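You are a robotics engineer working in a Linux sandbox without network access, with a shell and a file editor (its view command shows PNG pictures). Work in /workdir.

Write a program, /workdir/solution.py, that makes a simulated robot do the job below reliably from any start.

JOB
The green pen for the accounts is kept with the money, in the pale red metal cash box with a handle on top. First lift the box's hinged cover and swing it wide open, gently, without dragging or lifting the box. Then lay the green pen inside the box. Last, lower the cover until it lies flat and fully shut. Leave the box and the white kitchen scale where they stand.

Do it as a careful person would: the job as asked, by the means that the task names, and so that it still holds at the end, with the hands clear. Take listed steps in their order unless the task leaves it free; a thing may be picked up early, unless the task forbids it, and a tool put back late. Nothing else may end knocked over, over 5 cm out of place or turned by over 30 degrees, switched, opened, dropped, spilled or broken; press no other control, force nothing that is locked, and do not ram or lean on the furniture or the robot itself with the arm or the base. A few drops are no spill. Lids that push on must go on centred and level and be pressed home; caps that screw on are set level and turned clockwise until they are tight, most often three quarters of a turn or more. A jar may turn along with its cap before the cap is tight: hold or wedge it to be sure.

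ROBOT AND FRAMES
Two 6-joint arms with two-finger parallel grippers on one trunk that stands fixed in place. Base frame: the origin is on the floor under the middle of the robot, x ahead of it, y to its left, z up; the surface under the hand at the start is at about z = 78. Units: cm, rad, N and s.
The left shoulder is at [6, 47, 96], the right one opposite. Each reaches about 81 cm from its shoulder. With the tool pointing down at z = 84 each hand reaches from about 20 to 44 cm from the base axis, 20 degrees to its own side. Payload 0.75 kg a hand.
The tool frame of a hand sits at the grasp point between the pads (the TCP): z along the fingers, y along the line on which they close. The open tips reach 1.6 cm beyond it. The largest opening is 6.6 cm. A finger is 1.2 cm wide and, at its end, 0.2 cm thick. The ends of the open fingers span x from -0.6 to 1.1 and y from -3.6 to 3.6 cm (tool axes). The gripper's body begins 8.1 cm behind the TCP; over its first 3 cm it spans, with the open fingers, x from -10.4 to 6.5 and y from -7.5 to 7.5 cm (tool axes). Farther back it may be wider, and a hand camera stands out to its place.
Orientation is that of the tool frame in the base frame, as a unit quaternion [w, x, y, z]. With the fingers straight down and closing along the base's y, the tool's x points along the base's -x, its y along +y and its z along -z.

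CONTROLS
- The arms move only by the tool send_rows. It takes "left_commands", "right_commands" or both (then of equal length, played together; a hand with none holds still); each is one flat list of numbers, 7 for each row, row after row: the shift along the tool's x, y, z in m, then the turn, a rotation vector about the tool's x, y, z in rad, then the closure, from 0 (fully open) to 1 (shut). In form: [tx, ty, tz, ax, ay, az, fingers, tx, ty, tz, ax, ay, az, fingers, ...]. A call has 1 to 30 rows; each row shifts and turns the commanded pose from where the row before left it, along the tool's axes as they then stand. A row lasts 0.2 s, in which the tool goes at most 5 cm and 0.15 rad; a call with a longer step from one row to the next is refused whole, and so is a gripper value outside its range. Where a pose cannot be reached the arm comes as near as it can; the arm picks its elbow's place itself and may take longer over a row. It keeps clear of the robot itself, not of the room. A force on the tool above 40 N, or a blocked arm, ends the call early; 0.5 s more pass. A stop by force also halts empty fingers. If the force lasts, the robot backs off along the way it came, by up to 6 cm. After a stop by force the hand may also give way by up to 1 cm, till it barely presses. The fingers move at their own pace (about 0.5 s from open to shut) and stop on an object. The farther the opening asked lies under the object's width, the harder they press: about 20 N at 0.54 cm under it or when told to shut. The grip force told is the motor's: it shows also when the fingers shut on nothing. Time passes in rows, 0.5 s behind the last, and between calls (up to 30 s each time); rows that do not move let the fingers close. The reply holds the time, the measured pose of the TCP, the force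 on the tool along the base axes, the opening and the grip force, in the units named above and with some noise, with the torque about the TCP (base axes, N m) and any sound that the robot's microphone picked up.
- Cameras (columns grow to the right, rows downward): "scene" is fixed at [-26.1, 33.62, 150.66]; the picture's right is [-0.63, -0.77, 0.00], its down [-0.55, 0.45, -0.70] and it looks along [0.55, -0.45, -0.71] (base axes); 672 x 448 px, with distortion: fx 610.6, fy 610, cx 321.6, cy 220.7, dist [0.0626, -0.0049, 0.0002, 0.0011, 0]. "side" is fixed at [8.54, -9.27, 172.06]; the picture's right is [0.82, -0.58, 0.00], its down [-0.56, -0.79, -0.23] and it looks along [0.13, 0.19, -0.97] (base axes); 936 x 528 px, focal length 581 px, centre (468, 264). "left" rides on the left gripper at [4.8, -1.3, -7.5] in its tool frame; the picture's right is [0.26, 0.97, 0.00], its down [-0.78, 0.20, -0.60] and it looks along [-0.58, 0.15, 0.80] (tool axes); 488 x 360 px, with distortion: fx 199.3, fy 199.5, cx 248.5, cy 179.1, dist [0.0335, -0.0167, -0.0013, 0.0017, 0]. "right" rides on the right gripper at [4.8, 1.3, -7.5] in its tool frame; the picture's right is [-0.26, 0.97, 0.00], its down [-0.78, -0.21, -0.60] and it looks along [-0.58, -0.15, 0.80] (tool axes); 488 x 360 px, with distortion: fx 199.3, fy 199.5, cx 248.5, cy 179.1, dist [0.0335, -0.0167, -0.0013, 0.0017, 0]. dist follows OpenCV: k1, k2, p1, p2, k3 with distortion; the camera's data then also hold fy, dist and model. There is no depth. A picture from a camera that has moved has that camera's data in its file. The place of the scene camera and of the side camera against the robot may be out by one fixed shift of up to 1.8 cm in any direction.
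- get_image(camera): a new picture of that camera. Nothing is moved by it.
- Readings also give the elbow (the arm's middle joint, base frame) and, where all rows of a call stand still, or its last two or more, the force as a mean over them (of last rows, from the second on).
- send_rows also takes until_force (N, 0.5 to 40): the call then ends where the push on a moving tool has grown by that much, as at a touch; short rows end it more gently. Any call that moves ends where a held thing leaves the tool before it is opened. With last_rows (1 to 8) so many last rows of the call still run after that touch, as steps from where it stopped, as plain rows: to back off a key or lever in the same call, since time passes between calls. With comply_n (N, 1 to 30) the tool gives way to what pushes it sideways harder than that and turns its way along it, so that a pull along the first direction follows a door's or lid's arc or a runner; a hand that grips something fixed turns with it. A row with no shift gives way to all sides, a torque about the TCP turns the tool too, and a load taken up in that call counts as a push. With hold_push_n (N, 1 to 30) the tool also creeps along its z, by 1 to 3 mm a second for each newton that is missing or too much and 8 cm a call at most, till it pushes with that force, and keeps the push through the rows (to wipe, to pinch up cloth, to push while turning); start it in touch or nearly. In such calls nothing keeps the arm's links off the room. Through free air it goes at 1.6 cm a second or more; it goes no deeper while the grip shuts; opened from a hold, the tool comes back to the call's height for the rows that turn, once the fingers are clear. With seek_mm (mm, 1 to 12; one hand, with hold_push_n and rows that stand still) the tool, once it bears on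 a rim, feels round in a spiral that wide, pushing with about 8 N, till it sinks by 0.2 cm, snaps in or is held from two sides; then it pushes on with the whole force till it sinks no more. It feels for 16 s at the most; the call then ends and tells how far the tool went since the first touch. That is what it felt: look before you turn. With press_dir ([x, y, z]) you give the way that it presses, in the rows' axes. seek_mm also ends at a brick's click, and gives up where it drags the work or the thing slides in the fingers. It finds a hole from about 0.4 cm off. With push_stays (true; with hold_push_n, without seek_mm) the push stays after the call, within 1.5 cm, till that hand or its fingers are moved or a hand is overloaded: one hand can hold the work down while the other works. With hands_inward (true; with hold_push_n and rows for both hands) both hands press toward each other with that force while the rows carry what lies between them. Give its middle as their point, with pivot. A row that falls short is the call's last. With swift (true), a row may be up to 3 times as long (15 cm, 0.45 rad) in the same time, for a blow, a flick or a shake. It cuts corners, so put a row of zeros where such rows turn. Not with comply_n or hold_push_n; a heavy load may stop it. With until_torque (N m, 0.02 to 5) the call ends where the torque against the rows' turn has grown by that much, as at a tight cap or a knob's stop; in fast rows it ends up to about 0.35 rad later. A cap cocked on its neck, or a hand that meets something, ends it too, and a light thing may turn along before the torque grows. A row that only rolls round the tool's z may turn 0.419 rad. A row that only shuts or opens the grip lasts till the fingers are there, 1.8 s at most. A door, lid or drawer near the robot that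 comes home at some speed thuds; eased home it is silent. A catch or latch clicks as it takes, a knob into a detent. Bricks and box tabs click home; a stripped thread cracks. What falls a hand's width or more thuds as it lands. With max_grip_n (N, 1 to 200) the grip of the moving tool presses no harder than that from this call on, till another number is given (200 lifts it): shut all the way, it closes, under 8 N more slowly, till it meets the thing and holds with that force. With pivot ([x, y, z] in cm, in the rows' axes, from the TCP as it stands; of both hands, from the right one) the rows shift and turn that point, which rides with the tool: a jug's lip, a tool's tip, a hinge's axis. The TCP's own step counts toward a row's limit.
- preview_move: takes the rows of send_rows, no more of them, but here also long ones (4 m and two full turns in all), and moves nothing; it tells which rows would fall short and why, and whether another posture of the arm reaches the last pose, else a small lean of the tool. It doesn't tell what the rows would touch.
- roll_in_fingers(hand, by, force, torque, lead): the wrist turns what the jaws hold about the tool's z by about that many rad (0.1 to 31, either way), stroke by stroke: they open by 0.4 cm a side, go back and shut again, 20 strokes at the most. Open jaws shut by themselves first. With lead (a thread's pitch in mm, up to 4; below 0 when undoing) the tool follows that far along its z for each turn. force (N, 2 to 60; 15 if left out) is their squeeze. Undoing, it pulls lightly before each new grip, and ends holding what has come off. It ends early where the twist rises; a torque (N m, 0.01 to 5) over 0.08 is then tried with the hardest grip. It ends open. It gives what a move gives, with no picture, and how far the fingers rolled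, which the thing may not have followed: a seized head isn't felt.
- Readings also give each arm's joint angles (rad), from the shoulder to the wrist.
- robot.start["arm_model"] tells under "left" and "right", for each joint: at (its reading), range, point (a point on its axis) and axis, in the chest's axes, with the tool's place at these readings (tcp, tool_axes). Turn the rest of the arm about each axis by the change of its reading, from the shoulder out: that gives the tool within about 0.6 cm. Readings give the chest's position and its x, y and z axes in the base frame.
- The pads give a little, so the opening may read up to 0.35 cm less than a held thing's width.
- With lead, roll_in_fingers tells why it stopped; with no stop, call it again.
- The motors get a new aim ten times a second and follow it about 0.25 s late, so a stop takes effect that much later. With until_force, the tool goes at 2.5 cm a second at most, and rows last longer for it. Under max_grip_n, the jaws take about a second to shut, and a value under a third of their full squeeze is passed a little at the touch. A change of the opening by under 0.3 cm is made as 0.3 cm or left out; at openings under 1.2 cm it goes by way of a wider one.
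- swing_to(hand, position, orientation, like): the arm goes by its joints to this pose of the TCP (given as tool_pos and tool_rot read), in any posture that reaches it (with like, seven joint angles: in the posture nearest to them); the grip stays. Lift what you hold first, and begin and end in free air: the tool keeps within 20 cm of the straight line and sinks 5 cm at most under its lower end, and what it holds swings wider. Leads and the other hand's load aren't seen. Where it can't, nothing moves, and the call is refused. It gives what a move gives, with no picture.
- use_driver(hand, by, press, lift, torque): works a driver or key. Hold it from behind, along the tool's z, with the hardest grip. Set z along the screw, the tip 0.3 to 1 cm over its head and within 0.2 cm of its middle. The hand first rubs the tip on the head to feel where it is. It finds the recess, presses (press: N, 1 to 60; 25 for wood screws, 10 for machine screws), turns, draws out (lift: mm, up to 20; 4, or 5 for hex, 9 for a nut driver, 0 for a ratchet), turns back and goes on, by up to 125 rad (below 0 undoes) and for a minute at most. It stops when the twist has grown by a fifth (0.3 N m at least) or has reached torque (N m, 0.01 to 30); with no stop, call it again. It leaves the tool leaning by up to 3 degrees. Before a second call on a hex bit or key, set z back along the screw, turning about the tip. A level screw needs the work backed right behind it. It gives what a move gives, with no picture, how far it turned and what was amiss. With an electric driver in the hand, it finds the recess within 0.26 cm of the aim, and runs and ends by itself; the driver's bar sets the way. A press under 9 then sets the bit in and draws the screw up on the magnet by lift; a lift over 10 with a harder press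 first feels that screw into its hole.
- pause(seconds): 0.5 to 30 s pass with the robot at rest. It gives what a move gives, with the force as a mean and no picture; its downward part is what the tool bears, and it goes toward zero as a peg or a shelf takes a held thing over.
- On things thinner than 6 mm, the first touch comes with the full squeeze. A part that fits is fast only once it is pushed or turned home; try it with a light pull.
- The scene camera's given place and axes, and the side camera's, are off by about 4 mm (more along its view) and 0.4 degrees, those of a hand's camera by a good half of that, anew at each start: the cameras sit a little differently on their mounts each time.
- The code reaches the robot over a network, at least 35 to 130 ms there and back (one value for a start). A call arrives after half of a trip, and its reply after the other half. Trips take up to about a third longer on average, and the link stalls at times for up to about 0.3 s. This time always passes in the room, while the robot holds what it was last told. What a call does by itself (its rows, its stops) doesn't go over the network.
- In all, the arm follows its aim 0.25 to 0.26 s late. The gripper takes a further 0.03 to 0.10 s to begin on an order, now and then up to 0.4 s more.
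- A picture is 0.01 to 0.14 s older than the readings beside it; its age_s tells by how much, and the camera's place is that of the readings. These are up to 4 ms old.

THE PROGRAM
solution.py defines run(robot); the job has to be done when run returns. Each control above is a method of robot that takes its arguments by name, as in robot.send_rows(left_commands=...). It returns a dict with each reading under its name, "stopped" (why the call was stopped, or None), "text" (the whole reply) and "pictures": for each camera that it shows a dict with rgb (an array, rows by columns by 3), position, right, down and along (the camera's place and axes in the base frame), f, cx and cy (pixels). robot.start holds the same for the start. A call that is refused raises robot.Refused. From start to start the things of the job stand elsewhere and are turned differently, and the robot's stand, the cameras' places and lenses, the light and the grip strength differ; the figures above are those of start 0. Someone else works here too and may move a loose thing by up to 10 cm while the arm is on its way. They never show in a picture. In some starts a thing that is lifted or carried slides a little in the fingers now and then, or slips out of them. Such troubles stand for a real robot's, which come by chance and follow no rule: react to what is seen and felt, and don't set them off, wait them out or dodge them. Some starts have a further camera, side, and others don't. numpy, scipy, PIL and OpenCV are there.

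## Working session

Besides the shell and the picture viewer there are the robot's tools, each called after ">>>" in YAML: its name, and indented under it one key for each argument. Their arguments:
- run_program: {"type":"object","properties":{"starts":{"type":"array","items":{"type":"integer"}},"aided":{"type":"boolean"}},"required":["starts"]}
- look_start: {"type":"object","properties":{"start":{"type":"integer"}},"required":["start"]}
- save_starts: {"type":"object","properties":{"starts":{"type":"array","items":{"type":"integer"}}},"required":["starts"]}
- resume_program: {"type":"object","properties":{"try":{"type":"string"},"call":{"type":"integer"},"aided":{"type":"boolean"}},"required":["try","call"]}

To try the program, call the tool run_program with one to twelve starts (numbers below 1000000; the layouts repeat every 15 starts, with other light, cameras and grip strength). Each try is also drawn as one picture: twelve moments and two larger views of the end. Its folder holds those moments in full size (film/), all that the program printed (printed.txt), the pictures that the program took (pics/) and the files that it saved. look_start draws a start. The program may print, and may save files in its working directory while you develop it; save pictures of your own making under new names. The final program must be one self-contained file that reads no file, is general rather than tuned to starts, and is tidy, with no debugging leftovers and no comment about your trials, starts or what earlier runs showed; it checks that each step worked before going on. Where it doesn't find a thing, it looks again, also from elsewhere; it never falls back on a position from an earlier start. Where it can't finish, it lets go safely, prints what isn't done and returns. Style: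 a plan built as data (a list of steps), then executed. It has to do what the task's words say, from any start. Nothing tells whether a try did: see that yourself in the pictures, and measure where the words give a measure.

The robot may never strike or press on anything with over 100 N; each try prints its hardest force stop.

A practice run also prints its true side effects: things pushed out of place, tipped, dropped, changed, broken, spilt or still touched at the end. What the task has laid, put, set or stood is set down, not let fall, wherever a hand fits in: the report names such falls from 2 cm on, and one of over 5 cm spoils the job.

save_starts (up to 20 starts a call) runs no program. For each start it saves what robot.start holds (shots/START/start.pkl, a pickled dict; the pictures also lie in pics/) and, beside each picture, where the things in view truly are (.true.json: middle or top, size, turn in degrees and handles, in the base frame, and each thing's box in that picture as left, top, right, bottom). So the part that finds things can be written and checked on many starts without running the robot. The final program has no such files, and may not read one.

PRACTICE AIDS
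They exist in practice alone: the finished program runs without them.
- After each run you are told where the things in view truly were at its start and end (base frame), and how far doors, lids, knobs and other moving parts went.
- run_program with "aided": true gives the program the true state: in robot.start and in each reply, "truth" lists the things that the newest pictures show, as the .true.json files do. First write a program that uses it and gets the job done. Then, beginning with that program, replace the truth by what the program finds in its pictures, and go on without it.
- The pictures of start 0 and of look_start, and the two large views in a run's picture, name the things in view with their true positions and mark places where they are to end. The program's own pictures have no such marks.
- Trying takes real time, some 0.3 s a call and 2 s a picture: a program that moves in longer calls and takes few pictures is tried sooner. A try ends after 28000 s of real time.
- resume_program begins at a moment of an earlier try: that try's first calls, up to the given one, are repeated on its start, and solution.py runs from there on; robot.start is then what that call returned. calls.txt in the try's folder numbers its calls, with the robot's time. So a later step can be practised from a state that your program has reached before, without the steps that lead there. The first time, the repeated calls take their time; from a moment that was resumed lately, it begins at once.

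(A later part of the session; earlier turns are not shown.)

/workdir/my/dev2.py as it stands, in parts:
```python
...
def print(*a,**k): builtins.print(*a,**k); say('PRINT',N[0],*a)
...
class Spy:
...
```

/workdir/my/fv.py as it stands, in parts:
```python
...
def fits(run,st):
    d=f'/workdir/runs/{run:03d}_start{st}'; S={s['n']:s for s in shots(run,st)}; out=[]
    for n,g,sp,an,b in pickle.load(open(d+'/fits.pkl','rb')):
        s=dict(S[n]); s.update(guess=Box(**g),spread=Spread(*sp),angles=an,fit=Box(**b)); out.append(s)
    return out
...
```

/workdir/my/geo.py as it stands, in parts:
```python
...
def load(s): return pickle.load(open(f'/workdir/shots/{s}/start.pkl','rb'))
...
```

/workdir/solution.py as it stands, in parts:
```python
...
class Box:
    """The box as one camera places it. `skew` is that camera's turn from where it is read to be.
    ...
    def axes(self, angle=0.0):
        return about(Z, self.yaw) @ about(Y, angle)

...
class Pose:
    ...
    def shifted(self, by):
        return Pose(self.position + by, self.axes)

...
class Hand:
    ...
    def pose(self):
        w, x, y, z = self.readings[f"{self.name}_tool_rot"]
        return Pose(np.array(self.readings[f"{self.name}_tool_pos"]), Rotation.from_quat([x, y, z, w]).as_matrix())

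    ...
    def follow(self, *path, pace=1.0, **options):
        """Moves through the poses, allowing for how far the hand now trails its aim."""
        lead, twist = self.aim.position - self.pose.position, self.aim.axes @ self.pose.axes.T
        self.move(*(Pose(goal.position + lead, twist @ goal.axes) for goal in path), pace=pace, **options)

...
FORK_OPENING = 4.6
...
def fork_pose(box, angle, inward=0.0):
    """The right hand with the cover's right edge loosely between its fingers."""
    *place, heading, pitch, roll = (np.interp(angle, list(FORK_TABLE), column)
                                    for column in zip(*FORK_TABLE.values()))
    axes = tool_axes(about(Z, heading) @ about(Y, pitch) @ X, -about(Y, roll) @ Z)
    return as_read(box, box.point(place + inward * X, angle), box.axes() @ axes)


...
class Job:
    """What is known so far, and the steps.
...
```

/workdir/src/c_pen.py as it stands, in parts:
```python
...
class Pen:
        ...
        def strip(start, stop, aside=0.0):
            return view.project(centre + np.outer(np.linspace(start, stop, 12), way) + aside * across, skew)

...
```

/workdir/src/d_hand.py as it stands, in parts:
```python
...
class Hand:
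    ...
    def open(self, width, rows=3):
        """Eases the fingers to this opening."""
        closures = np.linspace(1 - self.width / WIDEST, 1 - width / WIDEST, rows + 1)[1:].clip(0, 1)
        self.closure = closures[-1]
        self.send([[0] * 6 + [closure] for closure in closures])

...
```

```bash
cd /workdir/my; python3 sm.py 25; cat sm.py; cd ..; for s in 95 100 103; do echo "== $s"; grep -E "pens|PRINT|!!|still|grip_pen|pick_up|lay_pen|raise_right" runs/025_start$s/out.txt | cut -c1-200; done
```

```text
025_start100 moved [-0.2  0.5] up 0.0 tilt 0 drop 1 F 22 {'lift_cover': 0.7, 'shut_cover': 0.3} [] weak [] off []
025_start101 moved [-0.7  0.4] up 0.0 tilt 0 drop 0 F 28 {'lift_cover': 0.4, 'shut_cover': 0.5} [] weak [] off []
025_start102 moved [0.  1.7] up 0.0 tilt 0 drop 1 F 26 {'lift_cover': 1.1, 'swing_cover_do': 1.6} [] weak [] off ['124:98.9/93.4']
025_start103 moved [-0.2  0.2] up 0.0 tilt 0 drop 0 F 35 {'lift_cover': 0.7, 'shut_cover': 0.3} [] weak [] off ['100:100.2/92.4']
025_start91 moved [-0.3  0.5] up 0.0 tilt 0 drop 2 F 27 {'lift_cover': 1.2, 'shut_cover': 0.3} [] weak [] off ['34:30.7/27.9']
025_start95 moved [-0.5  0.2] up 0.0 tilt 0 drop 0 F 27 {'lift_cover': 1.0, 'shut_cover': 0.4} [] weak ['50:84/0.64', '53:78/0.66', '55:65/0.58', '57:60/0.57'] off []
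025_start96 moved [-1.2  0.8] up 0.0 tilt 0 drop 1 F 24 {'lift_cover': 0.8, 'shut_cover': 0.3, 'release_handle': 2.0} ['166release_handle'] weak [] off ['111:97.7/91.2', '168:-3.3/-0.0']
025_start97 moved [-0.6  0.3] up 0.0 tilt 0 drop 0 F 24 {'lift_cover': 0.4, 'shut_cover': 0.5} [] weak [] off []
025_start98 moved [-0.2  0.2] up 0.0 tilt 0 drop 0 F 30 {'lift_cover': 0.8, 'shut_cover': 1.4} [] weak ['55:68/0.77'] off []
025_start99 moved [-1.1  0.4] up 0.0 tilt 0 drop 1 F 21 {'lift_cover': 0.4, 'shut_cover': 0.5} [] weak ['61:69/0.77'] off []
import pickle,sys,glob,re,numpy as np
def th(r,n):
    for t in r.get('truth',[]):
        if t['name']==n and 'centre' in t: return t
for run in sys.argv[1:]:
  for d in sorted(glob.glob(f'/workdir/runs/{int(run):03d}_start*')):
    L=pickle.load(open(d+'/log.pkl','rb')); p0=None; by={}; last=None; zmax=0; tilt=0; drop=0; la=None; heard=[]; fmax=0
    for n,tag,name,kw,r in L:
        l=th(r,'cash box lid'); b=th(r,'cash box')
        if name!='get_image':
            if 'heard' in r['text']: heard.append(f'{n}{tag}')
            fmax=max(fmax,np.linalg.norm(r['right_wrist_force']),np.linalg.norm(r['left_wrist_force']))
        if l:
            p=np.array(l['pivot']); p0=p if p0 is None else p0
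            if last is not None: by[tag]=by.get(tag,0)+np.linalg.norm(p-last)
            last=p; zmax=max(zmax,p[2]-p0[2])
            if la is not None and tag in('hand_cover_over','draw_fork_out'): drop=max(drop,la-l['now'])
            la=l['now']
        if b: tilt=max(tilt,b.get('tilt',0))
    fits=re.findall(r'(\d+) fit .* ang (\S+) \((\S+)\) skew.* (\d+) (\d\.\d+)',open(d+'/out.txt').read())
    weak=[f"{n}:{s}/{sh}" for n,a,t,s,sh in fits if int(s)<70 or float(sh)<0.68]; off=[f"{n}:{a}/{t}" for n,a,t,s,sh in fits if t!='None' and abs(float(a)-float(t))>2.5]
    print(d.split('/')[-1],'moved',(last-p0).round(1)[:2],'up %.1f tilt %d drop %.0f F %.0f'%(zmax,tilt,drop,fmax),{k[:14]:round(float(v),1) for k,v in by.items() if v>0.25},heard,'weak',weak,'off',off)
== 95
   71 pens [] ([32.4, -12.4, 78.5], 66.0)
   73 pens [(array([ 33.84, -12.27,  78.71]), 64, 8.1, 0.78)] ([32.4, -12.4, 78.5], 66.0)
   76 pens [(array([ 32.46, -11.8 ,  78.71]), 66, 8.1, 0.9)] ([32.4, -12.4, 78.5], 66.0)
   78 pens [(array([ 32.16, -11.65,  78.71]), 67, 8.2, 0.79)] ([32.4, -12.4, 78.5], 66.0)
   90 still [1 1 1 1 1 1 1 1 1 1 1 1 1 1 1]
96 grip_pen t=128 w 6.57 1.16 fork None | lid 90.9 box [46.7, 9.0] 1 pen ([32.4, -12.4, 78.5], 65.0, 0)
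!! 97 pick_up_pen ['stopped in row 3 (right hand): the held thing left the tool; the commanded pose is now the measured one']
97 pick_up_pen t=130 w 6.57 0.0 fork None | lid 90.9 box [46.7, 9.0] 1 pen ([32.5, -13.4, 78.4], 65.0, 54)
PRINT 97 Trouble in the step 'lay the green pen in the box': the right arm was stopped: stopped in row 3 (right hand): the held thing left the tool; the commanded pose is now the measured one
100 raise_right t=135 w 6.57 2.21 fork None | lid 90.9 box [46.7, 9.0] 1 pen ([32.5, -13.4, 78.4], 65.0, 54)
   108 pens [] ([32.5, -13.4, 78.4], 65.0)
   110 pens [(array([ 33.89, -13.32,  78.74]), 64, 7.9, 0.82)] ([32.5, -13.4, 78.4], 65.0)
   112 pens [(array([ 32.56, -12.85,  78.74]), 66, 8.1, 0.82)] ([32.5, -13.4, 78.4], 65.0)
   115 pens [] ([28.1, -18.3, 78.4], 65.0)
115 pick_up_pen t=155 w 6.57 3.6 fork None | lid 90.9 box [46.7, 9.0] 1 pen ([28.1, -18.3, 78.4], 65.0, 54)
PRINT 115 Trouble in the step 'lay the green pen in the box': the pen is not where it was seen
117 raise_right t=158 w 6.57 3.6 fork None | lid 90.9 box [46.7, 9.0] 1 pen ([28.1, -18.3, 78.4], 65.0, 54)
   125 pens [] ([28.1, -18.3, 78.4], 65.0)
   127 pens [(array([ 29.39, -18.14,  78.75]), 65, 7.9, 0.7)] ([28.1, -18.3, 78.4], 65.0)
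   129 pens [(array([ 28.23, -17.89,  78.75]), 66, 8.0, 0.81)] ([28.1, -18.3, 78.4], 65.0)
   131 pens [(array([ 27.86, -17.53,  78.75]), 67, 8.1, 0.69)] ([28.1, -18.3, 78.4], 65.0)
   133 pens [(array([ 27.86, -17.53,  78.75]), 67, 8.2, 0.68)] ([28.1, -18.3, 78.4], 65.0)
   144 still [1 1 1 1 1 1 1 1 1 1 1 1 1 1 1]
152 grip_pen t=196 w 6.57 1.12 fork None | lid 90.9 box [46.7, 9.0] 1 pen ([28.5, -18.4, 78.4], 64.0, 57)
!! 154 pick_up_pen ['stopped in row 1 (right hand): the held thing left the tool; the commanded pose is now the measured one']
154 pick_up_pen t=198 w 6.57 0.0 fork None | lid 90.9 box [46.7, 9.0] 1 pen ([25.7, -18.1, 78.5], 62.0, 180)
PRINT 154 Trouble in the step 'lay the green pen in the box': the right arm was stopped: stopped in row 1 (right hand): the held thing left the tool; the commanded pose is now the measured one
157 raise_right t=203 w 6.57 2.21 fork None | lid 90.9 box [46.7, 9.0] 1 pen ([25.7, -18.1, 78.5], 62.0, 180)
   165 pens [] ([25.7, -18.1, 78.5], 62.0)
   167 pens [(array([ 27.19, -18.06,  78.78]), 61, 7.8, 0.59)] ([25.7, -18.1, 78.5], 62.0)
   169 pens [(array([ 26.2 , -17.56,  78.78]), 63, 8.1, 0.69)] ([25.7, -18.1, 78.5], 62.0)
   171 pens [(array([ 25.62, -17.56,  78.78]), 63, 8.1, 0.65)] ([25.7, -18.1, 78.5], 62.0)
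   173 pens [(array([ 25.46, -17.8 ,  78.78]), 64, 8.0, 0.64)] ([25.7, -18.1, 78.5], 62.0)
   182 still [1 1 1 1 1 1 1 1 1 1 1 1 1 1 1]
190 grip_pen t=237 w 6.57 1.09 fork None | lid 90.9 box [46.7, 9.0] 1 pen ([26.0, -18.2, 78.5], 62.0, 180)
193 pick_up_pen t=241 w 6.57 0.89 fork None | lid 90.9 box [46.7, 9.0] 1 pen ([33.4, -17.5, 82.3], 62.0, 139)
195 raise_right t=244 w 6.57 0.89 fork None | lid 90.9 box [46.7, 9.0] 1 pen ([33.2, -17.4, 88.4], 63.0, 139)
206 raise_right t=260 w 6.57 2.21 fork None | lid 90.9 box [46.7, 9.0] 1 pen ([41.1, 8.6, 79.0], 90.0, 72)
   210 pens [(array([40.75,  9.16, 78.36]), 89, 8.2, 0.37)] ([41.1, 8.6, 79.0], 90.0)
210 lay_pen t=262 w 6.57 6.57 fork None | lid 90.9 box [46.7, 9.0] 1 pen ([41.1, 8.6, 79.0], 90.0, 72)
PRINT 279 Done: the green pen is in the box and the cover is shut.
== 100
   72 pens [] ([26.7, -20.8, 78.5], 66.0)
   74 pens [(array([ 27.23, -20.7 ,  78.75]), 65, 8.0, 0.93)] ([26.7, -20.8, 78.5], 66.0)
   76 pens [(array([ 26.87, -20.38,  78.75]), 65, 8.2, 0.89)] ([26.7, -20.8, 78.5], 66.0)
   78 pens [(array([ 26.62, -20.36,  78.75]), 65, 8.2, 0.77)] ([26.7, -20.8, 78.5], 66.0)
   86 still [0 0 0 0 0 0 0 0 0 0 0 0 0 0 0]
86 grip_pen t=118 w 6.55 2.83 fork None | lid 92.4 box [42.1, 1.3] 0 pen ([29.5, -26.3, 78.4], 66.0, 54)
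86 pick_up_pen t=118 w 6.55 2.83 fork None | lid 92.4 box [42.1, 1.3] 0 pen ([29.5, -26.3, 78.4], 66.0, 54)
PRINT 86 Trouble in the step 'lay the green pen in the box': the pen has been moved
87 raise_right t=120 w 6.55 2.83 fork None | lid 92.4 box [42.1, 1.3] 0 pen ([29.5, -26.3, 78.4], 66.0, 54)
   96 pens [] ([29.5, -26.3, 78.4], 66.0)
   98 pens [(array([ 29.88, -26.14,  78.75]), 65, 8.0, 0.71)] ([29.5, -26.3, 78.4], 66.0)
   100 pens [(array([ 29.61, -26.08,  78.75]), 66, 8.0, 0.83)] ([29.5, -26.3, 78.4], 66.0)
   102 pens [(array([ 29.35, -26.03,  78.75]), 67, 8.0, 0.77)] ([29.5, -26.3, 78.4], 66.0)
   110 still [1 1 1 1 1 1 1 1 1 1 1 1 1 1 1]
117 grip_pen t=153 w 6.55 1.18 fork None | lid 92.4 box [42.1, 1.3] 0 pen ([29.2, -26.2, 78.5], 66.0, 20)
120 pick_up_pen t=156 w 6.55 1.18 fork None | lid 92.4 box [42.1, 1.3] 0 pen ([29.4, -26.1, 81.5], 66.0, 20)
121 raise_right t=158 w 6.55 1.18 fork None | lid 92.4 box [42.1, 1.3] 0 pen ([29.4, -25.9, 88.1], 66.0, 19)
!! 122 lay_pen ['stopped in row 6 (right hand): the held thing left the tool; the commanded pose is now the measured one']
122 lay_pen t=160 w 6.55 0.0 fork None | lid 92.4 box [42.1, 1.3] 0 pen ([31.1, -19.4, 78.4], 72.0, 54)
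PRINT 122 Trouble in the step 'lay the green pen in the box': the right arm was stopped: stopped in row 6 (right hand): the held thing left the tool; the commanded pose is now the measured one
   131 pens [] ([31.1, -19.4, 78.4], 72.0)
   133 pens [(array([ 31.44, -19.21,  78.72]), 72, 8.0, 0.89)] ([31.1, -19.4, 78.4], 72.0)
   135 pens [(array([ 31.18, -18.97,  78.72]), 72, 8.1, 0.7)] ([31.1, -19.4, 78.4], 72.0)
   137 pens [(array([ 30.93, -19.03,  78.72]), 73, 8.1, 0.64)] ([31.1, -19.4, 78.4], 72.0)
   145 still [1 1 1 1 1 1 1 1 1 1 1 1 1 1 1]
153 grip_pen t=194 w 6.55 1.15 fork None | lid 92.4 box [42.1, 1.3] 0 pen ([31.0, -19.3, 78.4], 72.0, 56)
156 pick_up_pen t=197 w 6.55 1.15 fork None | lid 92.4 box [42.1, 1.3] 0 pen ([31.0, -19.2, 81.4], 72.0, 56)
157 raise_right t=199 w 6.55 1.15 fork None | lid 92.4 box [42.1, 1.3] 0 pen ([31.1, -19.0, 88.1], 72.0, 55)
166 raise_right t=212 w 6.55 2.24 fork None | lid 92.4 box [42.1, 1.3] 0 pen ([34.6, 0.7, 79.0], 90.0, 54)
   170 pens [(array([34.7 ,  1.39, 79.37]), 89, 8.2, 0.67)] ([34.6, 0.7, 79.0], 90.0)
170 lay_pen t=214 w 6.55 6.61 fork None | lid 92.4 box [42.1, 1.3] 0 pen ([34.6, 0.7, 79.0], 90.0, 54)
PRINT 227 Done: the green pen is in the box and the cover is shut.
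== 103
   69 pens [] ([31.6, -12.9, 78.5], 109.0)
   71 pens [(array([ 31.87, -11.97,  78.8 ]), 107, 7.7, 0.81)] ([31.6, -12.9, 78.5], 109.0)
   73 pens [(array([ 31.62, -12.74,  78.8 ]), 108, 7.7, 0.82)] ([31.6, -12.9, 78.5], 109.0)
   75 pens [(array([ 31.32, -12.81,  78.8 ]), 108, 7.5, 0.75)] ([31.6, -12.9, 78.5], 109.0)
   85 still [1 1 1 1 1 1 1 1 1 1 1 1 1 1 1]
91 grip_pen t=118 w 6.58 1.06 fork None | lid 92.4 box [47.1, 11.2] 0 pen ([31.5, -12.9, 78.5], 108.0, 12)
!! 94 pick_up_pen ['stopped in row 1 (right hand): the held thing left the tool; the commanded pose is now the measured one']
94 pick_up_pen t=122 w 6.58 0.0 fork None | lid 92.4 box [47.1, 11.2] 0 pen ([31.2, -13.3, 78.6], 112.0, 54)
PRINT 94 Trouble in the step 'lay the green pen in the box': the right arm was stopped: stopped in row 1 (right hand): the held thing left the tool; the commanded pose is now the measured one
97 raise_right t=126 w 6.58 2.21 fork None | lid 92.4 box [47.1, 11.2] 0 pen ([31.2, -13.3, 78.6], 112.0, 54)
   105 pens [] ([31.2, -13.3, 78.6], 112.0)
   107 pens [(array([ 31.57, -12.4 ,  78.78]), 109, 7.9, 0.8)] ([31.2, -13.3, 78.6], 112.0)
   110 pens [(array([ 31.23, -13.18,  78.78]), 110, 7.8, 0.78)] ([31.2, -13.3, 78.6], 112.0)
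   113 pens [(array([ 31.  , -13.13,  78.78]), 111, 7.7, 0.84)] ([31.2, -13.3, 78.6], 112.0)
   122 still [1 1 1 1 1 1 1 1 1 1 1 1 1 1 1]
129 grip_pen t=163 w 6.58 0.89 fork None | lid 92.4 box [47.1, 11.2] 0 pen ([31.1, -13.3, 78.6], 111.0, 55)
132 pick_up_pen t=166 w 6.58 0.89 fork None | lid 92.4 box [47.1, 11.2] 0 pen ([32.7, -13.1, 82.5], 111.0, 55)
134 raise_right t=169 w 6.58 0.89 fork None | lid 92.4 box [47.1, 11.2] 0 pen ([32.7, -13.1, 88.5], 112.0, 55)
146 raise_right t=185 w 6.58 2.18 fork None | lid 92.5 box [47.1, 11.2] 0 pen ([39.7, 11.3, 79.2], 89.0, 54)
   150 pens [(array([39.71, 13.07, 79.46]), 87, 8.3, 0.42)] ([39.7, 11.3, 79.2], 89.0)
150 lay_pen t=187 w 6.58 6.6 fork None | lid 92.5 box [47.1, 11.2] 0 pen ([39.7, 11.3, 79.2], 89.0, 54)
PRINT 213 Done: the green pen is in the box and the cover is shut.
```

```bash
cd /workdir/my; cat > x6.py <<'E'
import pickle,glob,re,numpy as np,sys
for d in sorted(glob.glob('/workdir/runs/02[1235]_start*')+sum([glob.glob(f'/workdir/runs/{int(a):03d}_start*') for a in sys.argv[1:]],[])):
    L=pickle.load(open(d+'/log.pkl','rb')); txt=open(d+'/out.txt').read()
    for i,(n,tag,name,kw,r) in enumerate(L):
        if tag=='grip_pen' and kw.get('max_grip_n')==12:
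            zs=[(int(m[0]),float(m[1])) for m in re.findall(r'(\d+) pens \[\(array\(\[ *\S+ *, *\S+ *, *([\d.]+)',txt) if int(m[0])<n]
            table=zs[-1][1]-0.5
            j=i
            while L[j-1][1]=='grip_pen': j-=1
            slip=next((k-i for k in range(i,min(i+12,len(L))) if 'left the tool' in L[k][4]['text']),None)
            tr=[(l[4]['right_tool_pos'][2]-table,l[4]['right_wrist_force'][2]) for l in L[j:i+1] if l[2]!='get_image']
            print(d[-12:].strip('/s'),'SLIP%d'%slip if slip else '     ','w%.2f f%.0f'%(r['right_gripper_width'],r['right_finger_force']),' '.join('%.2f/%.0f'%t for t in tr[-10:]))
E
python3 x6.py
```

```text
021_start61       w0.93 f16 2.12/6 2.15/10 2.14/-1 2.15/-0 2.17/3 2.17/4 2.14/6 2.05/7 2.05/4 2.05/3
021_start67       w1.12 f10 1.68/10 1.67/16 1.68/2 1.68/3 1.68/4 1.66/4 1.65/8 1.66/13 1.65/10 1.66/8
021_start72       w0.00 f0 1.79/14 1.85/-11 1.93/-7 1.93/-3 1.94/2 1.94/6 1.82/7 1.77/17 1.74/8 1.73/2
021_start72       w1.14 f10 1.83/8 1.80/19 1.80/-6 1.79/-2 1.80/3 1.81/5 1.82/6 1.76/14 1.76/9 1.78/5
021_start75       w0.93 f14 2.14/13 2.14/2 2.15/0 2.15/3 2.14/4 2.13/6 2.00/5 1.95/10 1.95/7 1.94/7
021_start76       w0.92 f19 2.01/10 2.01/14 1.99/2 1.99/2 1.99/4 2.00/4 1.94/6 1.86/8 1.86/6 1.85/5
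021_start78       w0.08 f0 1.27/15 1.29/-2 1.28/-2 1.27/1 1.28/4 1.26/8 1.26/10 1.25/13 1.26/14 1.24/8
021_start78       w0.92 f18 1.38/5 1.33/9 1.32/15 1.33/1 1.33/1 1.33/4 1.32/6 1.31/11 1.31/10 1.31/7
021_start80       w1.14 f12 1.77/11 1.75/-2 1.74/-2 1.74/3 1.76/4 1.80/6 1.77/7 1.75/10 1.75/8 1.73/8
022_start72       w0.90 f11 2.15/9 1.86/13 1.84/30 1.85/-10 1.84/-9 1.84/-1 1.85/3 1.83/12 1.83/-1 1.83/3
022_start77       w0.93 f20 1.92/6 1.68/6 1.56/10 1.54/19 1.55/2 1.51/5 1.51/6 1.50/12 1.50/7 1.51/3
022_start78       w0.86 f20 1.26/8 1.26/13 1.27/-2 1.23/-4 1.23/1 1.23/4 1.24/6 1.22/10 1.22/6 1.23/5
022_start79       w1.12 f14 1.46/6 1.38/8 1.37/18 1.38/1 1.38/-1 1.38/2 1.41/6 1.40/12 1.39/8 1.40/6
022_start81       w1.15 f11 1.47/-5 1.45/-2 1.45/-2 1.45/3 1.46/5 1.51/6 1.47/6 1.41/9 1.41/6 1.41/5
022_start82       w0.99 f15 1.20/7 1.19/11 1.19/-3 1.19/-2 1.19/-1 1.18/4 1.17/5 1.16/9 1.16/7 1.15/4
022_start84       w1.05 f11 1.82/6 1.57/8 1.57/16 1.56/-4 1.58/-1 1.60/2 1.61/6 1.57/10 1.57/5 1.58/5
022_start85       w1.03 f12 1.45/15 1.46/-8 1.47/-8 1.48/-3 1.50/3 1.53/7 1.49/7 1.47/14 1.47/10 1.48/6
023_start81       w0.91 f16 1.65/15 1.65/-4 1.64/-4 1.66/2 1.71/5 1.65/7 1.58/7 1.49/13 1.48/4 1.47/4
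023_start86       w1.10 f11 1.67/7 1.48/7 1.38/17 1.38/-2 1.38/0 1.37/3 1.37/7 1.37/10 1.37/7 1.39/2
023_start87       w1.12 f11 1.50/12 1.48/-7 1.47/-4 1.46/-3 1.47/2 1.48/4 1.47/6 1.44/15 1.44/10 1.43/11
023_start89       w0.41 f12 1.41/6 1.39/17 1.38/-4 1.39/-2 1.40/1 1.41/4 1.43/5 1.37/9 1.37/4 1.37/3
023_start89       w0.88 f11 1.58/6 1.39/10 1.38/16 1.38/1 1.38/2 1.38/4 1.39/4 1.35/8 1.35/5 1.34/2
023_start90 SLIP4 w0.88 f13 2.13/12 2.14/3 2.13/1 2.11/3 2.08/4 2.03/5 1.84/7 1.83/9 1.83/6 1.76/6
023_start90       w0.87 f22 2.16/1 2.16/1 2.16/1 2.14/4 2.10/4 1.94/5 1.84/6 1.83/9 1.83/8 1.80/7
023_start92 SLIP3 w0.91 f18 2.04/12 2.04/-3 2.02/-1 2.02/2 2.02/3 2.03/6 2.02/9 2.01/15 2.01/13 1.99/10
023_start92       w0.87 f16 2.24/7 2.08/7 2.03/14 2.03/-1 2.06/0 2.05/1 2.05/4 2.04/10 2.04/7 2.04/3
023_start93 SLIP3 w0.86 f19 1.17/11 1.18/-4 1.16/-2 1.17/0 1.18/2 1.19/5 1.21/6 1.13/9 1.13/6 1.14/3
023_start93       w0.86 f20 1.22/6 1.12/10 1.11/19 1.12/1 1.13/2 1.12/5 1.13/6 1.10/12 1.10/7 1.10/6
023_start94       w1.12 f13 1.25/-3 1.25/-2 1.27/1 1.29/3 1.31/4 1.35/6 1.23/6 1.22/11 1.22/10 1.23/9
023_start95       w1.16 f11 1.58/6 1.48/8 1.48/17 1.47/0 1.43/0 1.44/4 1.43/7 1.43/12 1.43/9 1.43/9
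025_start100 SLIP5 w1.18 f11 1.64/6 1.55/18 1.56/-8 1.59/-6 1.60/-1 1.58/4 1.63/6 1.57/8 1.55/2 1.54/3
025_start100       w1.15 f11 1.65/12 1.65/-4 1.62/-3 1.62/-0 1.65/3 1.65/4 1.66/6 1.61/9 1.61/6 1.60/5
025_start101       w1.12 f14 1.67/7 1.60/14 1.62/-3 1.65/0 1.66/2 1.68/5 1.65/4 1.59/11 1.59/7 1.59/5
025_start102       w1.16 f12 1.43/13 1.43/-8 1.40/-5 1.41/-1 1.43/3 1.43/6 1.39/8 1.35/16 1.35/10 1.34/15
025_start103 SLIP3 w1.06 f14 1.48/6 1.31/9 1.30/15 1.30/2 1.34/3 1.34/5 1.34/6 1.32/10 1.31/8 1.29/6
025_start103       w0.89 f20 1.33/9 1.32/12 1.32/2 1.35/2 1.35/3 1.35/5 1.33/5 1.32/11 1.32/8 1.30/6
025_start91       w0.90 f17 1.82/8 1.82/16 1.85/2 1.87/4 1.87/4 1.89/5 1.74/7 1.74/10 1.74/7 1.75/3
025_start95 SLIP1 w1.16 f10 1.79/7 1.47/7 1.46/13 1.45/-2 1.41/1 1.41/2 1.41/7 1.41/10 1.41/8 1.42/7
025_start95 SLIP2 w1.12 f10 1.43/11 1.42/-7 1.40/-4 1.46/0 1.51/4 1.52/4 1.48/7 1.44/12 1.43/5 1.43/7
025_start95       w1.09 f11 1.45/14 1.45/-7 1.44/-5 1.46/-2 1.47/1 1.51/4 1.52/7 1.38/12 1.38/5 1.37/5
025_start96       w0.89 f20 2.09/18 2.10/-5 2.08/-1 2.09/0 2.13/4 2.10/6 1.99/7 1.89/11 1.88/6 1.87/4
025_start97       w1.15 f10 1.61/6 1.56/12 1.57/-2 1.60/-2 1.61/2 1.61/3 1.57/5 1.54/10 1.54/5 1.54/3
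025_start98       w0.88 f20 1.63/8 1.63/16 1.63/1 1.64/3 1.64/4 1.65/5 1.65/6 1.61/10 1.61/7 1.59/6
025_start99       w1.12 f13 1.86/7 1.66/7 1.57/14 1.55/-3 1.57/-3 1.57/3 1.57/8 1.57/13 1.57/10 1.61/4
```

```bash
cd /workdir/my; cat lg.py; sed -n '/swing_cover_down/,$p' ../runs/025_start96/out.txt | cut -c1-200; python3 lg.py 25 96 138 168 left
```

```text
import pickle,sys,glob,numpy as np
np.set_printoptions(precision=2,suppress=True,linewidth=200)
d=glob.glob(f'/workdir/runs/{int(sys.argv[1]):03d}_start{sys.argv[2]}')[0]
L=pickle.load(open(d+'/log.pkl','rb'))
def th(r,n):
    for t in r.get('truth',[]):
        if t['name']==n and 'centre' in t: return t
    return {}
h=sys.argv[5] if len(sys.argv)>5 else 'right'
for n,tag,name,kw,r in L:
    if int(sys.argv[3])<=n<=int(sys.argv[4]):
        b=th(r,'cash box'); print(n,tag,name[:4],r.get('time'),r[h+'_tool_pos'],r[h+'_wrist_force'],r[h+'_gripper_width'],'lid',th(r,'cash box lid').get('now'),b.get('centre',[])[:2],b.get('yaw'),th(r,'pen').get('centre') if h=='right' else '')
130 swing_cover_down t=183 w 6.55 2.6 fork 36 | lid 30.6 box [36.7, 11.3] 0 pen ([29.0, 10.5, 79.2], 90.0, 72)
   132 fit d[ 0.01  0.84 -0.29] yaw 0.4 ang 30.4 (30.2) skew[-0.5 -2.2 -0.8] 113 0.83 s1 
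   135 fit d[ 0.57  0.78 -0.13] yaw 0.5 ang 28.1 (29.8) skew[-0.2 -3.8 -1.2] 116 0.86 s3 
138 take_handle t=195 w 0.51 2.58 fork 36 | lid 30.1 box [36.7, 11.3] 0 pen ([29.0, 10.4, 79.2], 90.0, 72)
141 draw_fork_out t=199 w 0.51 4.6 fork None | lid 29.9 box [36.7, 11.3] 1 pen ([29.0, 10.5, 79.2], 90.0, 72)
161 shut_cover t=227 w 0.36 4.6 fork None | lid -0.0 box [36.6, 11.3] 1 pen ([29.0, 10.4, 79.2], 90.0, 72)
!! 166 release_handle ['heard: thud']
166 release_handle t=232 w 3.0 4.6 fork None | lid -0.0 box [35.6, 11.8] 2 pen ([26.5, 10.6, 78.9], 94.0, 158)
   168 fit d[ 1.66  0.54 -0.05] yaw 0.7 ang -3.3 (-0.0) skew[ 0.  -3.8 -1.7] 103 0.90 s3 
168 check_shut t=234 w 6.59 4.6 fork None | lid -0.0 box [35.6, 11.8] 2 pen ([26.5, 10.6, 78.9], 94.0, 158)
171 rest_hands t=242 w 6.59 4.6 fork None | lid -0.0 box [35.6, 11.8] 2 pen ([26.5, 10.6, 78.9], 94.0, 158)
PRINT 171 Done: the green pen is in the box and the cover is shut.
138 take_handle send 194.8 [28.43, 12.04, 92.7] [-2.6, 2.4, 2.7] 0.51 lid 30.1 [29.6, 11.3] -90.0 
139 draw_fork_out send 196.3 [28.42, 12.04, 92.69] [-2.4, 2.4, 2.2] 0.51 lid 30.0 [29.6, 11.3] -89.0 
140 draw_fork_out send 197.8 [28.4, 12.04, 92.68] [-1.2, 2.3, 2.3] 0.51 lid 30.0 [29.6, 11.3] -89.0 
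141 draw_fork_out send 199.2 [28.39, 12.04, 92.66] [-1.8, 2.5, 1.8] 0.51 lid 29.9 [29.6, 11.3] -89.0 
142 shut_cover send 200.3 [28.32, 12.05, 92.56] [1.8, -3.8, 6.6] 0.51 lid 29.2 [29.6, 11.3] -89.0 
143 shut_cover send 201.5 [27.8, 12.07, 92.0] [2.6, -3.1, 6.1] 0.49 lid 25.6 [29.6, 11.3] -89.0 
144 shut_cover send 202.6 [27.55, 12.05, 91.68] [1.8, -2.4, 6.7] 0.49 lid 23.8 [29.6, 11.3] -89.0 
145 shut_cover send 203.6 [27.34, 12.06, 91.44] [1.0, -1.8, 7.6] 0.49 lid 22.1 [29.6, 11.3] -89.0 
146 shut_cover send 204.6 [27.04, 12.07, 90.98] [1.0, -2.7, 7.2] 0.49 lid 19.7 [29.6, 11.3] -89.0 
147 shut_cover send 205.9 [26.83, 12.06, 90.69] [1.6, 1.1, 5.4] 0.49 lid 18.0 [29.6, 11.3] -89.0 
148 shut_cover send 206.9 [26.6, 12.04, 90.33] [2.2, -1.1, 6.1] 0.49 lid 16.0 [29.6, 11.3] -89.0 
149 shut_cover send 208.0 [26.38, 12.01, 89.88] [1.7, -1.7, 6.7] 0.47 lid 13.7 [29.6, 11.2] -89.0 
150 shut_cover send 209.1 [26.2, 12.01, 89.58] [3.5, -3.7, 5.6] 0.47 lid 11.9 [29.6, 11.2] -89.0 
151 shut_cover send 210.2 [26.04, 12.02, 89.25] [2.0, -2.5, 7.3] 0.47 lid 10.3 [29.6, 11.2] -89.0 
152 shut_cover send 211.3 [25.84, 12.01, 88.87] [3.1, -3.0, 5.8] 0.47 lid 8.1 [29.6, 11.2] -89.0 
153 shut_cover send 212.9 [25.73, 12.0, 88.55] [2.9, -1.7, 6.6] 0.47 lid 6.6 [29.6, 11.2] -89.0 
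154 shut_cover send 214.6 [25.6, 12.0, 88.18] [2.3, -1.5, 7.1] 0.47 lid 4.7 [29.6, 11.2] -89.0 
155 shut_cover send 216.2 [25.44, 11.98, 87.82] [0.4, 0.0, 5.4] 0.47 lid 2.9 [29.6, 11.2] -89.0 
156 shut_cover send 217.9 [25.38, 12.01, 87.55] [2.2, -3.3, 6.8] 0.47 lid 1.7 [29.6, 11.2] -89.0 
157 shut_cover send 219.5 [25.3, 12.01, 87.24] [1.9, -2.9, 6.6] 0.47 lid 0.1 [29.6, 11.2] -89.0 
158 shut_cover send 221.2 [25.32, 11.99, 87.2] [1.7, 0.1, 8.6] 0.46 lid -0.0 [29.6, 11.2] -89.0 
159 shut_cover send 222.8 [25.35, 11.91, 87.05] [3.6, -2.8, 10.3] 0.46 lid -0.0 [29.6, 11.2] -89.0 
160 shut_cover send 224.5 [25.46, 11.87, 86.86] [5.6, -3.1, 10.4] 0.4 lid -0.0 [29.5, 11.2] -89.0 
161 shut_cover send 226.7 [25.48, 11.84, 86.75] [3.5, 0.0, 13.5] 0.36 lid -0.0 [29.5, 11.2] -89.0 
162 release_handle send 227.9 [26.05, 11.84, 87.22] [6.2, 2.8, 18.2] 2.77 lid -0.0 [29.3, 11.2] -89.0 
163 release_handle send 229.2 [24.62, 12.26, 87.23] [1.6, 1.0, -4.7] 2.94 lid -0.0 [28.1, 11.6] -88.0 
164 release_handle send 230.4 [24.82, 12.08, 88.33] [-1.4, 2.1, -11.5] 3.02 lid 1.2 [28.1, 11.6] -88.0 
165 release_handle send 231.4 [25.53, 11.76, 89.41] [-1.6, -2.2, -7.6] 3.04 lid 6.3 [28.5, 11.5] -88.0 
166 release_handle send 232.5 [23.39, 12.02, 92.06] [0.5, 1.7, -10.1] 3.0 lid -0.0 [28.5, 11.5] -88.0 
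167 check_shut send 233.9 [17.26, 12.04, 98.87] [0.1, -14.7, 0.4] 6.59 lid -0.0 [28.5, 11.5] -88.0 
168 check_shut get_ 233.9 [17.26, 12.04, 98.87] [0.1, -14.7, 0.4] 6.59 lid -0.0 [28.5, 11.5] -88.0 
```

```bash
cd /workdir/my; sed -n '/lay_pen t=/,$p' ../runs/025_start102/out.txt | cut -c1-200; python3 lg.py 25 102 128 146
```

```text
121 lay_pen t=154 w 6.56 6.56 fork None | lid 93.4 box [47.0, -11.0] 0 pen ([39.8, -11.6, 79.0], 88.0, 36)
122 rest_right t=159 w 6.56 6.56 fork None | lid 93.4 box [47.0, -11.0] 0 pen ([39.8, -11.6, 79.0], 88.0, 36)
   124 fit d[0.54 0.   0.06] yaw 1.0 ang 98.9 (93.4) skew[ 0.1 -0.6 -1.3] 152 0.98 s5 
124 watch_box t=162 w 6.56 6.56 fork None | lid 93.4 box [47.0, -11.0] 0 pen ([39.8, -11.6, 79.0], 88.0, 36)
   127 fit d[-2.74  2.83 -0.67] yaw 1.0 ang 93.3 (93.4) skew[ 2.4  2.3 -7.7] 186 0.94 s1 
   129 fit d[-2.91  2.91 -0.86] yaw 1.0 ang 93.4 (93.4) skew[ 2.9  2.8 -7.6] 125 0.93 s3 
130 fork_cover t=177 w 6.56 6.56 fork 93 | lid 93.4 box [47.0, -11.0] 0 pen ([39.8, -11.6, 79.0], 88.0, 36)
   137 fit d[ 0.65 -0.19 -0.08] yaw 3.6 ang 35.6 (35.1) skew[-0.  -0.6 -1.8] 94 0.99 s15 
   139 fit d[0.35 0.05 0.18] yaw 3.5 ang 29.0 (29.0) skew[-0.1 -0.2 -1.9] 96 0.93 s4 
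140 swing_cover_down t=188 w 6.56 2.82 fork 39 | lid 25.6 box [47.2, -9.4] 3 pen ([40.1, -10.3, 79.0], 91.0, 36)
   143 fit d[ 0.43 -0.7  -0.  ] yaw 1.1 ang 25.4 (25.4) skew[-0.7 -0.8 -3.5] 83 0.92 s7 
   145 fit d[ 0.42 -0.52  0.05] yaw 1.2 ang 25.3 (25.4) skew[-0.5 -0.8 -3.9] 76 0.84 s0 
148 take_handle t=200 w 0.75 2.82 fork 39 | lid 26.1 box [47.2, -9.4] 3 pen ([40.1, -10.3, 79.0], 91.0, 36)
151 draw_fork_out t=205 w 0.75 4.62 fork None | lid 26.0 box [47.2, -9.4] 3 pen ([40.1, -10.3, 79.0], 91.0, 36)
166 shut_cover t=224 w 0.75 4.62 fork None | lid -0.0 box [47.1, -9.4] 3 pen ([40.0, -10.2, 79.0], 91.0, 36)
171 release_handle t=231 w 2.96 4.62 fork None | lid -0.0 box [47.1, -9.4] 3 pen ([40.0, -10.2, 79.0], 91.0, 36)
   173 fit d[0.51 0.11 0.18] yaw 3.5 ang -0.1 (-0.0) skew[-0.  -0.4 -1.8] 126 1.00 s0 
173 check_shut t=232 w 6.56 4.62 fork None | lid -0.0 box [47.1, -9.4] 3 pen ([40.0, -10.2, 79.0], 91.0, 36)
176 rest_hands t=242 w 6.56 4.62 fork None | lid -0.0 box [47.1, -9.4] 3 pen ([40.0, -10.2, 79.0], 91.0, 36)
PRINT 176 Done: the green pen is in the box and the cover is shut.
128 fork_cover send 173.5 [41.99, -22.11, 90.39] [-10.6, -2.8, 7.4] 6.56 lid 93.4 [39.9, -11.1] -90.0 [39.8, -11.6, 79.0]
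129 fork_cover get_ 173.5 [41.99, -22.11, 90.39] [-10.6, -2.8, 7.4] 6.56 lid 93.4 [39.9, -11.1] -90.0 [39.8, -11.6, 79.0]
130 fork_cover send 176.7 [44.68, -16.74, 90.7] [-10.0, -5.5, 6.2] 6.56 lid 93.4 [39.9, -11.1] -90.0 [39.8, -11.6, 79.0]
131 swing_cover_down send 177.5 [44.12, -16.65, 89.86] [9.9, 2.6, -13.8] 5.37 lid 93.4 [39.9, -11.1] -90.0 [39.8, -11.6, 79.0]
132 swing_cover_down send 178.8 [42.89, -16.87, 91.22] [9.3, 2.6, -14.4] 5.37 lid 85.7 [39.9, -11.1] -90.0 [39.8, -11.6, 79.0]
133 swing_cover_down send 179.8 [41.68, -16.89, 91.48] [9.7, 1.4, -13.9] 5.0 lid 75.8 [40.0, -10.8] -88.0 [40.0, -11.2, 79.0]
134 swing_cover_down send 180.8 [40.09, -16.84, 91.81] [10.7, 1.4, -14.3] 4.69 lid 66.4 [40.0, -10.3] -88.0 [40.0, -10.8, 79.0]
135 swing_cover_down send 181.8 [38.94, -17.06, 91.37] [11.0, 0.6, -12.4] 4.01 lid 57.2 [40.0, -10.0] -87.0 [40.0, -10.5, 79.0]
136 swing_cover_down send 182.8 [37.56, -17.08, 90.52] [8.5, 3.9, -12.7] 3.37 lid 35.1 [40.1, -9.8] -87.0 [40.1, -10.3, 79.0]
137 swing_cover_down get_ 182.8 [37.56, -17.08, 90.52] [8.5, 3.9, -12.7] 3.37 lid 35.1 [40.1, -9.8] -87.0 [40.1, -10.3, 79.0]
138 swing_cover_down send 186.1 [36.77, -17.28, 89.66] [9.9, 3.4, -12.3] 2.82 lid 29.0 [40.1, -9.8] -87.0 [40.1, -10.3, 79.0]
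139 swing_cover_down get_ 186.1 [36.77, -17.28, 89.66] [9.9, 3.4, -12.3] 2.82 lid 29.0 [40.1, -9.8] -87.0 [40.1, -10.3, 79.0]
140 swing_cover_down send 188.3 [36.55, -17.38, 89.21] [4.4, 3.3, -10.1] 2.82 lid 25.6 [40.1, -9.8] -87.0 [40.1, -10.3, 79.0]
141 take_handle send 189.7 [36.53, -17.39, 89.19] [3.4, 3.7, -9.6] 2.82 lid 25.5 [40.1, -9.8] -87.0 [40.1, -10.3, 79.0]
142 take_handle send 191.2 [36.52, -17.4, 89.19] [3.2, 2.0, -9.5] 2.82 lid 25.4 [40.1, -9.8] -87.0 [40.1, -10.3, 79.0]
143 take_handle get_ 191.2 [36.52, -17.4, 89.19] [3.2, 2.0, -9.5] 2.82 lid 25.4 [40.1, -9.8] -87.0 [40.1, -10.3, 79.0]
144 take_handle send 193.8 [36.51, -17.41, 89.19] [2.3, 2.7, -8.5] 2.82 lid 25.4 [40.1, -9.8] -87.0 [40.1, -10.3, 79.0]
145 take_handle get_ 193.8 [36.51, -17.41, 89.19] [2.3, 2.7, -8.5] 2.82 lid 25.4 [40.1, -9.8] -87.0 [40.1, -10.3, 79.0]
146 take_handle send 196.4 [36.5, -17.42, 89.2] [2.7, 0.8, -7.7] 2.82 lid 25.4 [40.1, -9.8] -87.0 [40.1, -10.3, 79.0]
```

```bash
cd /workdir/my; cat > exp3.py <<'E'

def run(robot):
    spy=Spy(robot); job=Job(spy); job.right.closure=0.0
    F=[f for f in pickle.load(open(SRC+'/fits.pkl','rb')) if f[0]<=CALL]
    job.fork_box=Box(**F[-1][4]); job.box=Box(**F[-3][4]); job.angle=job.fork_angle=job.fork_box.angle
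    p0=np.array(TRUE['cash box']['centre']) if 'cash box' in TRUE else None
    for angle in np.linspace(job.fork_angle,45,7)[1:]:
        opening = np.interp(angle, (35, 60, 80), (2.5, FORK_OPENING, 5.4))
        job.right.follow(fork_pose(job.fork_box,angle,0).shifted(job.fork_box.axes(angle)@SLIDE(angle)),width=opening)
        builtins.print(round(angle),job.right.pose.position,TRUE['cash box lid']['now'],TRUE['cash box']['centre'],TRUE['cash box']['yaw'])
E
mkexp(){ (cat ../src/*.py dev2.py exp3.py; echo "SRC='/workdir/runs/$1'; CALL=$2; SLIDE=lambda a: $3") > ../solution.py; }
mkexp 025_start102 130 "np.interp(a,(50,85),(0,1.0))*Y+np.interp(a,(28,55,80),(0,1.4,0))*X"; declare -f mkexp > mkexp.sh; sed -n 128,131p ../runs/025_start102/calls.txt | cut -c1-150; grep -E "fork_cover t" ../runs/023_start93/out.txt | cut -c1-100
```

```text
128 173.5 s send_rows
129 173.6 s get_image
130 176.7 s send_rows
131 177.5 s send_rows
37 fork_cover t=53 w 0.58 4.51 fork 28 | lid 28.5 box [56.9, 0.0] -1 pen ([37.8, -23.5, 78.5], -124.
162 fork_cover t=203 w 6.59 6.59 fork 93 | lid 92.9 box [57.0, 0.2] 0 pen ([48.6, -0.3, 79.0], -90.0
```

>>> resume_program:
  try: "025_start102"
  call: 130
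  aided: true

```text
start 102: the program ran to its end; ended at 183 s after 6 calls; force stops 0; side effects: cash box lid is still touched; picture: runs/026_start102/film.png
truly, at the start (base frame, cm): cash box lid middle [39.9, -11.1, 84.7], turned to -0.0 degrees (shut 0.0, open 100.0); pen middle [28.2, -41.3, 78.5], turned 84.0 degrees; nasi lemak packet middle [41.5, 51.4, 114.3]; nasi lemak packet middle [41.7, 62.1, 114.3]; packet tray middle [47.0, 57.0, 113.1], turned -90.0 degrees; nasi lemak packet middle [52.2, 51.5, 114.3]; dried anchovies drawer middle [53.2, -31.1, 121.4], slid to 0.0 (shut 0.0, open 11.3); cardamom drawer middle [53.2, -31.1, 111.9], slid to 0.0 (shut 0.0, open 11.3); sugar drawer middle [53.2, -18.8, 121.4], slid to 0.0 (shut 0.0, open 11.3); cloves drawer middle [53.2, -18.8, 111.9], slid to 0.0 (shut 0.0, open 11.3); nasi lemak packet middle [52.1, 62.1, 114.3]; sesame drawer middle [53.2, -31.1, 130.9], slid to 0.0 (shut 0.0, open 11.3); coriander drawer middle [53.2, -31.1, 102.4], slid to 0.0 (shut 0.0, open 11.3); peanuts drawer middle [53.2, -43.4, 121.4], slid to 0.0 (shut 0.0, open 11.3); fenugreek drawer middle [53.2, -43.4, 111.9], slid to 0.0 (shut 0.0, open 11.3); nasi lemak packet middle [41.7, 72.8, 114.3]
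truly, at the end (base frame, cm): cash box lid middle [41.5, -11.0, 88.9], turned to 36.2 degrees (shut 0.0, open 100.0); pen middle [39.9, -11.5, 79.0], turned 88.0 degrees; cash box top [39.9, -11.1, 78.3], turned -89.0 degrees; coin middle [39.5, -17.5, 78.5], turned -80.0 degrees; coin middle [43.1, -17.2, 78.5], turned -87.0 degrees; coin middle [42.7, -14.0, 78.5], turned -96.0 degrees; coin middle [39.3, -13.9, 78.5], turned -83.0 degrees; cash box middle [39.9, -11.1, 81.0], turned -89.0 degrees; coin middle [39.5, -10.7, 78.5], turned -79.0 degrees; coin middle [42.9, -10.5, 78.5], turned -91.0 degrees; coin middle [35.7, -10.8, 78.5], turned -84.0 degrees; cumin drawer middle [53.2, -18.8, 102.4], slid to 0.0 (shut 0.0, open 11.3); coin middle [42.9, -7.3, 78.5], turned -82.0 degrees; coin middle [39.2, -7.2, 78.5], turned -79.0 degrees; cumin packet middle [55.0, -18.8, 100.9]; coin middle [35.7, -7.4, 78.5], turned -85.0 degrees
truly, parts that move: cash box lid turns from 0 (shut) to 100 (open) degrees: -0 at the start, -0 to 93.4 on the way, 36.2 at the end; dried anchovies drawer slides from 0 (shut) to 113 (open) mm: 0 at the start, 0 to 0 on the way, 0 at the end; cardamom drawer slides from 0 (shut) to 113 (open) mm: 0 at the start, 0 to 0 on the way, 0 at the end; sugar drawer slides from 0 (shut) to 113 (open) mm: 0 at the start, 0 to 0 on the way, 0 at the end; cloves drawer slides from 0 (shut) to 113 (open) mm: 0 at the start, 0 to 0 on the way, 0 at the end; sesame drawer slides from 0 (shut) to 113 (open) mm: 0 at the start, 0 to 0 on the way, 0 at the end; coriander drawer slides from 0 (shut) to 113 (open) mm: 0 at the start, 0 to 0 on the way, 0 at the end; peanuts drawer slides from 0 (shut) to 113 (open) mm: 0 at the start, 0 to 0 on the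 way, 0 at the end
85 [ 44.38 -15.84  89.96] 91.4 [39.9, -11.1, 81.0] -90.0
77 [ 42.69 -15.82  91.  ] 79.3 [39.9, -11.1, 81.0] -89.0
69 [ 41.67 -16.14  91.03] 71.4 [39.9, -11.1, 81.0] -89.0
61 [ 40.49 -16.45  90.92] 63.7 [39.9, -11.1, 81.0] -89.0
53 [ 39.56 -16.89  89.97] 43.1 [39.9, -11.0, 81.0] -89.0
45 [ 38.4  -17.31  89.73] 36.3 [39.9, -11.1, 81.0] -89.0
```

```bash
cd /workdir/my; . mkexp.sh; mkexp 023_start93 162 "np.interp(a,(50,85),(0,1.0))*Y+np.interp(a,(28,55,80),(0,1.4,0))*X"; python3 lg.py 23 93 162 172 | cut -c1-140
```

```text
162 fork_cover send 203.0 [57.6, -9.05, 92.34] [-12.7, -10.0, 6.1] 6.59 lid 92.9 [49.9, 0.2] -90.0 [48.6, -0.3, 79.0]
163 swing_cover_down send 203.9 [56.66, -9.11, 90.71] [13.8, 7.5, -11.4] 5.41 lid 92.9 [49.9, 0.2] -90.0 [48.6, -0.3, 79.0]
164 swing_cover_down send 205.1 [55.53, -9.16, 92.68] [15.0, 7.4, -11.3] 5.41 lid 85.7 [49.9, 0.2] -90.0 [48.6, -0.3, 79.0]
165 swing_cover_down send 206.2 [54.18, -9.31, 93.14] [14.2, 5.8, -11.3] 5.02 lid 77.0 [49.9, 0.2] -90.0 [48.6, -0.3, 79.0]
166 swing_cover_down send 207.4 [52.8, -9.52, 93.15] [14.0, 5.1, -11.4] 4.61 lid 68.4 [49.9, 0.2] -90.0 [48.6, -0.2, 79.0]
167 swing_cover_down send 208.3 [51.73, -9.6, 92.83] [12.9, 4.2, -10.7] 4.0 lid 60.3 [49.9, 0.4] -89.0 [48.6, -0.1, 79.0]
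168 swing_cover_down send 209.3 [49.92, -9.06, 92.19] [11.6, 7.4, -10.3] 3.42 lid 37.3 [50.0, 0.7] -89.0 [48.6, 0.3, 79.0]
169 swing_cover_down get_ 209.3 [49.92, -9.06, 92.19] [11.6, 7.4, -10.3] 3.42 lid 37.2 [50.0, 0.7] -89.0 [48.6, 0.3, 79.0]
170 swing_cover_down send 211.3 [49.47, -9.49, 91.16] [11.6, 9.1, -10.7] 2.85 lid 31.4 [50.0, 0.7] -89.0 [48.6, 0.3, 79.0]
171 swing_cover_down get_ 211.3 [49.47, -9.49, 91.16] [11.6, 9.1, -10.7] 2.85 lid 31.3 [50.0, 0.7] -89.0 [48.6, 0.3, 79.0]
172 swing_cover_down send 213.0 [49.31, -9.51, 90.89] [1.5, 2.1, -0.1] 2.82 lid 29.7 [50.0, 0.7] -89.0 [48.6, 0.3, 79.0]
```

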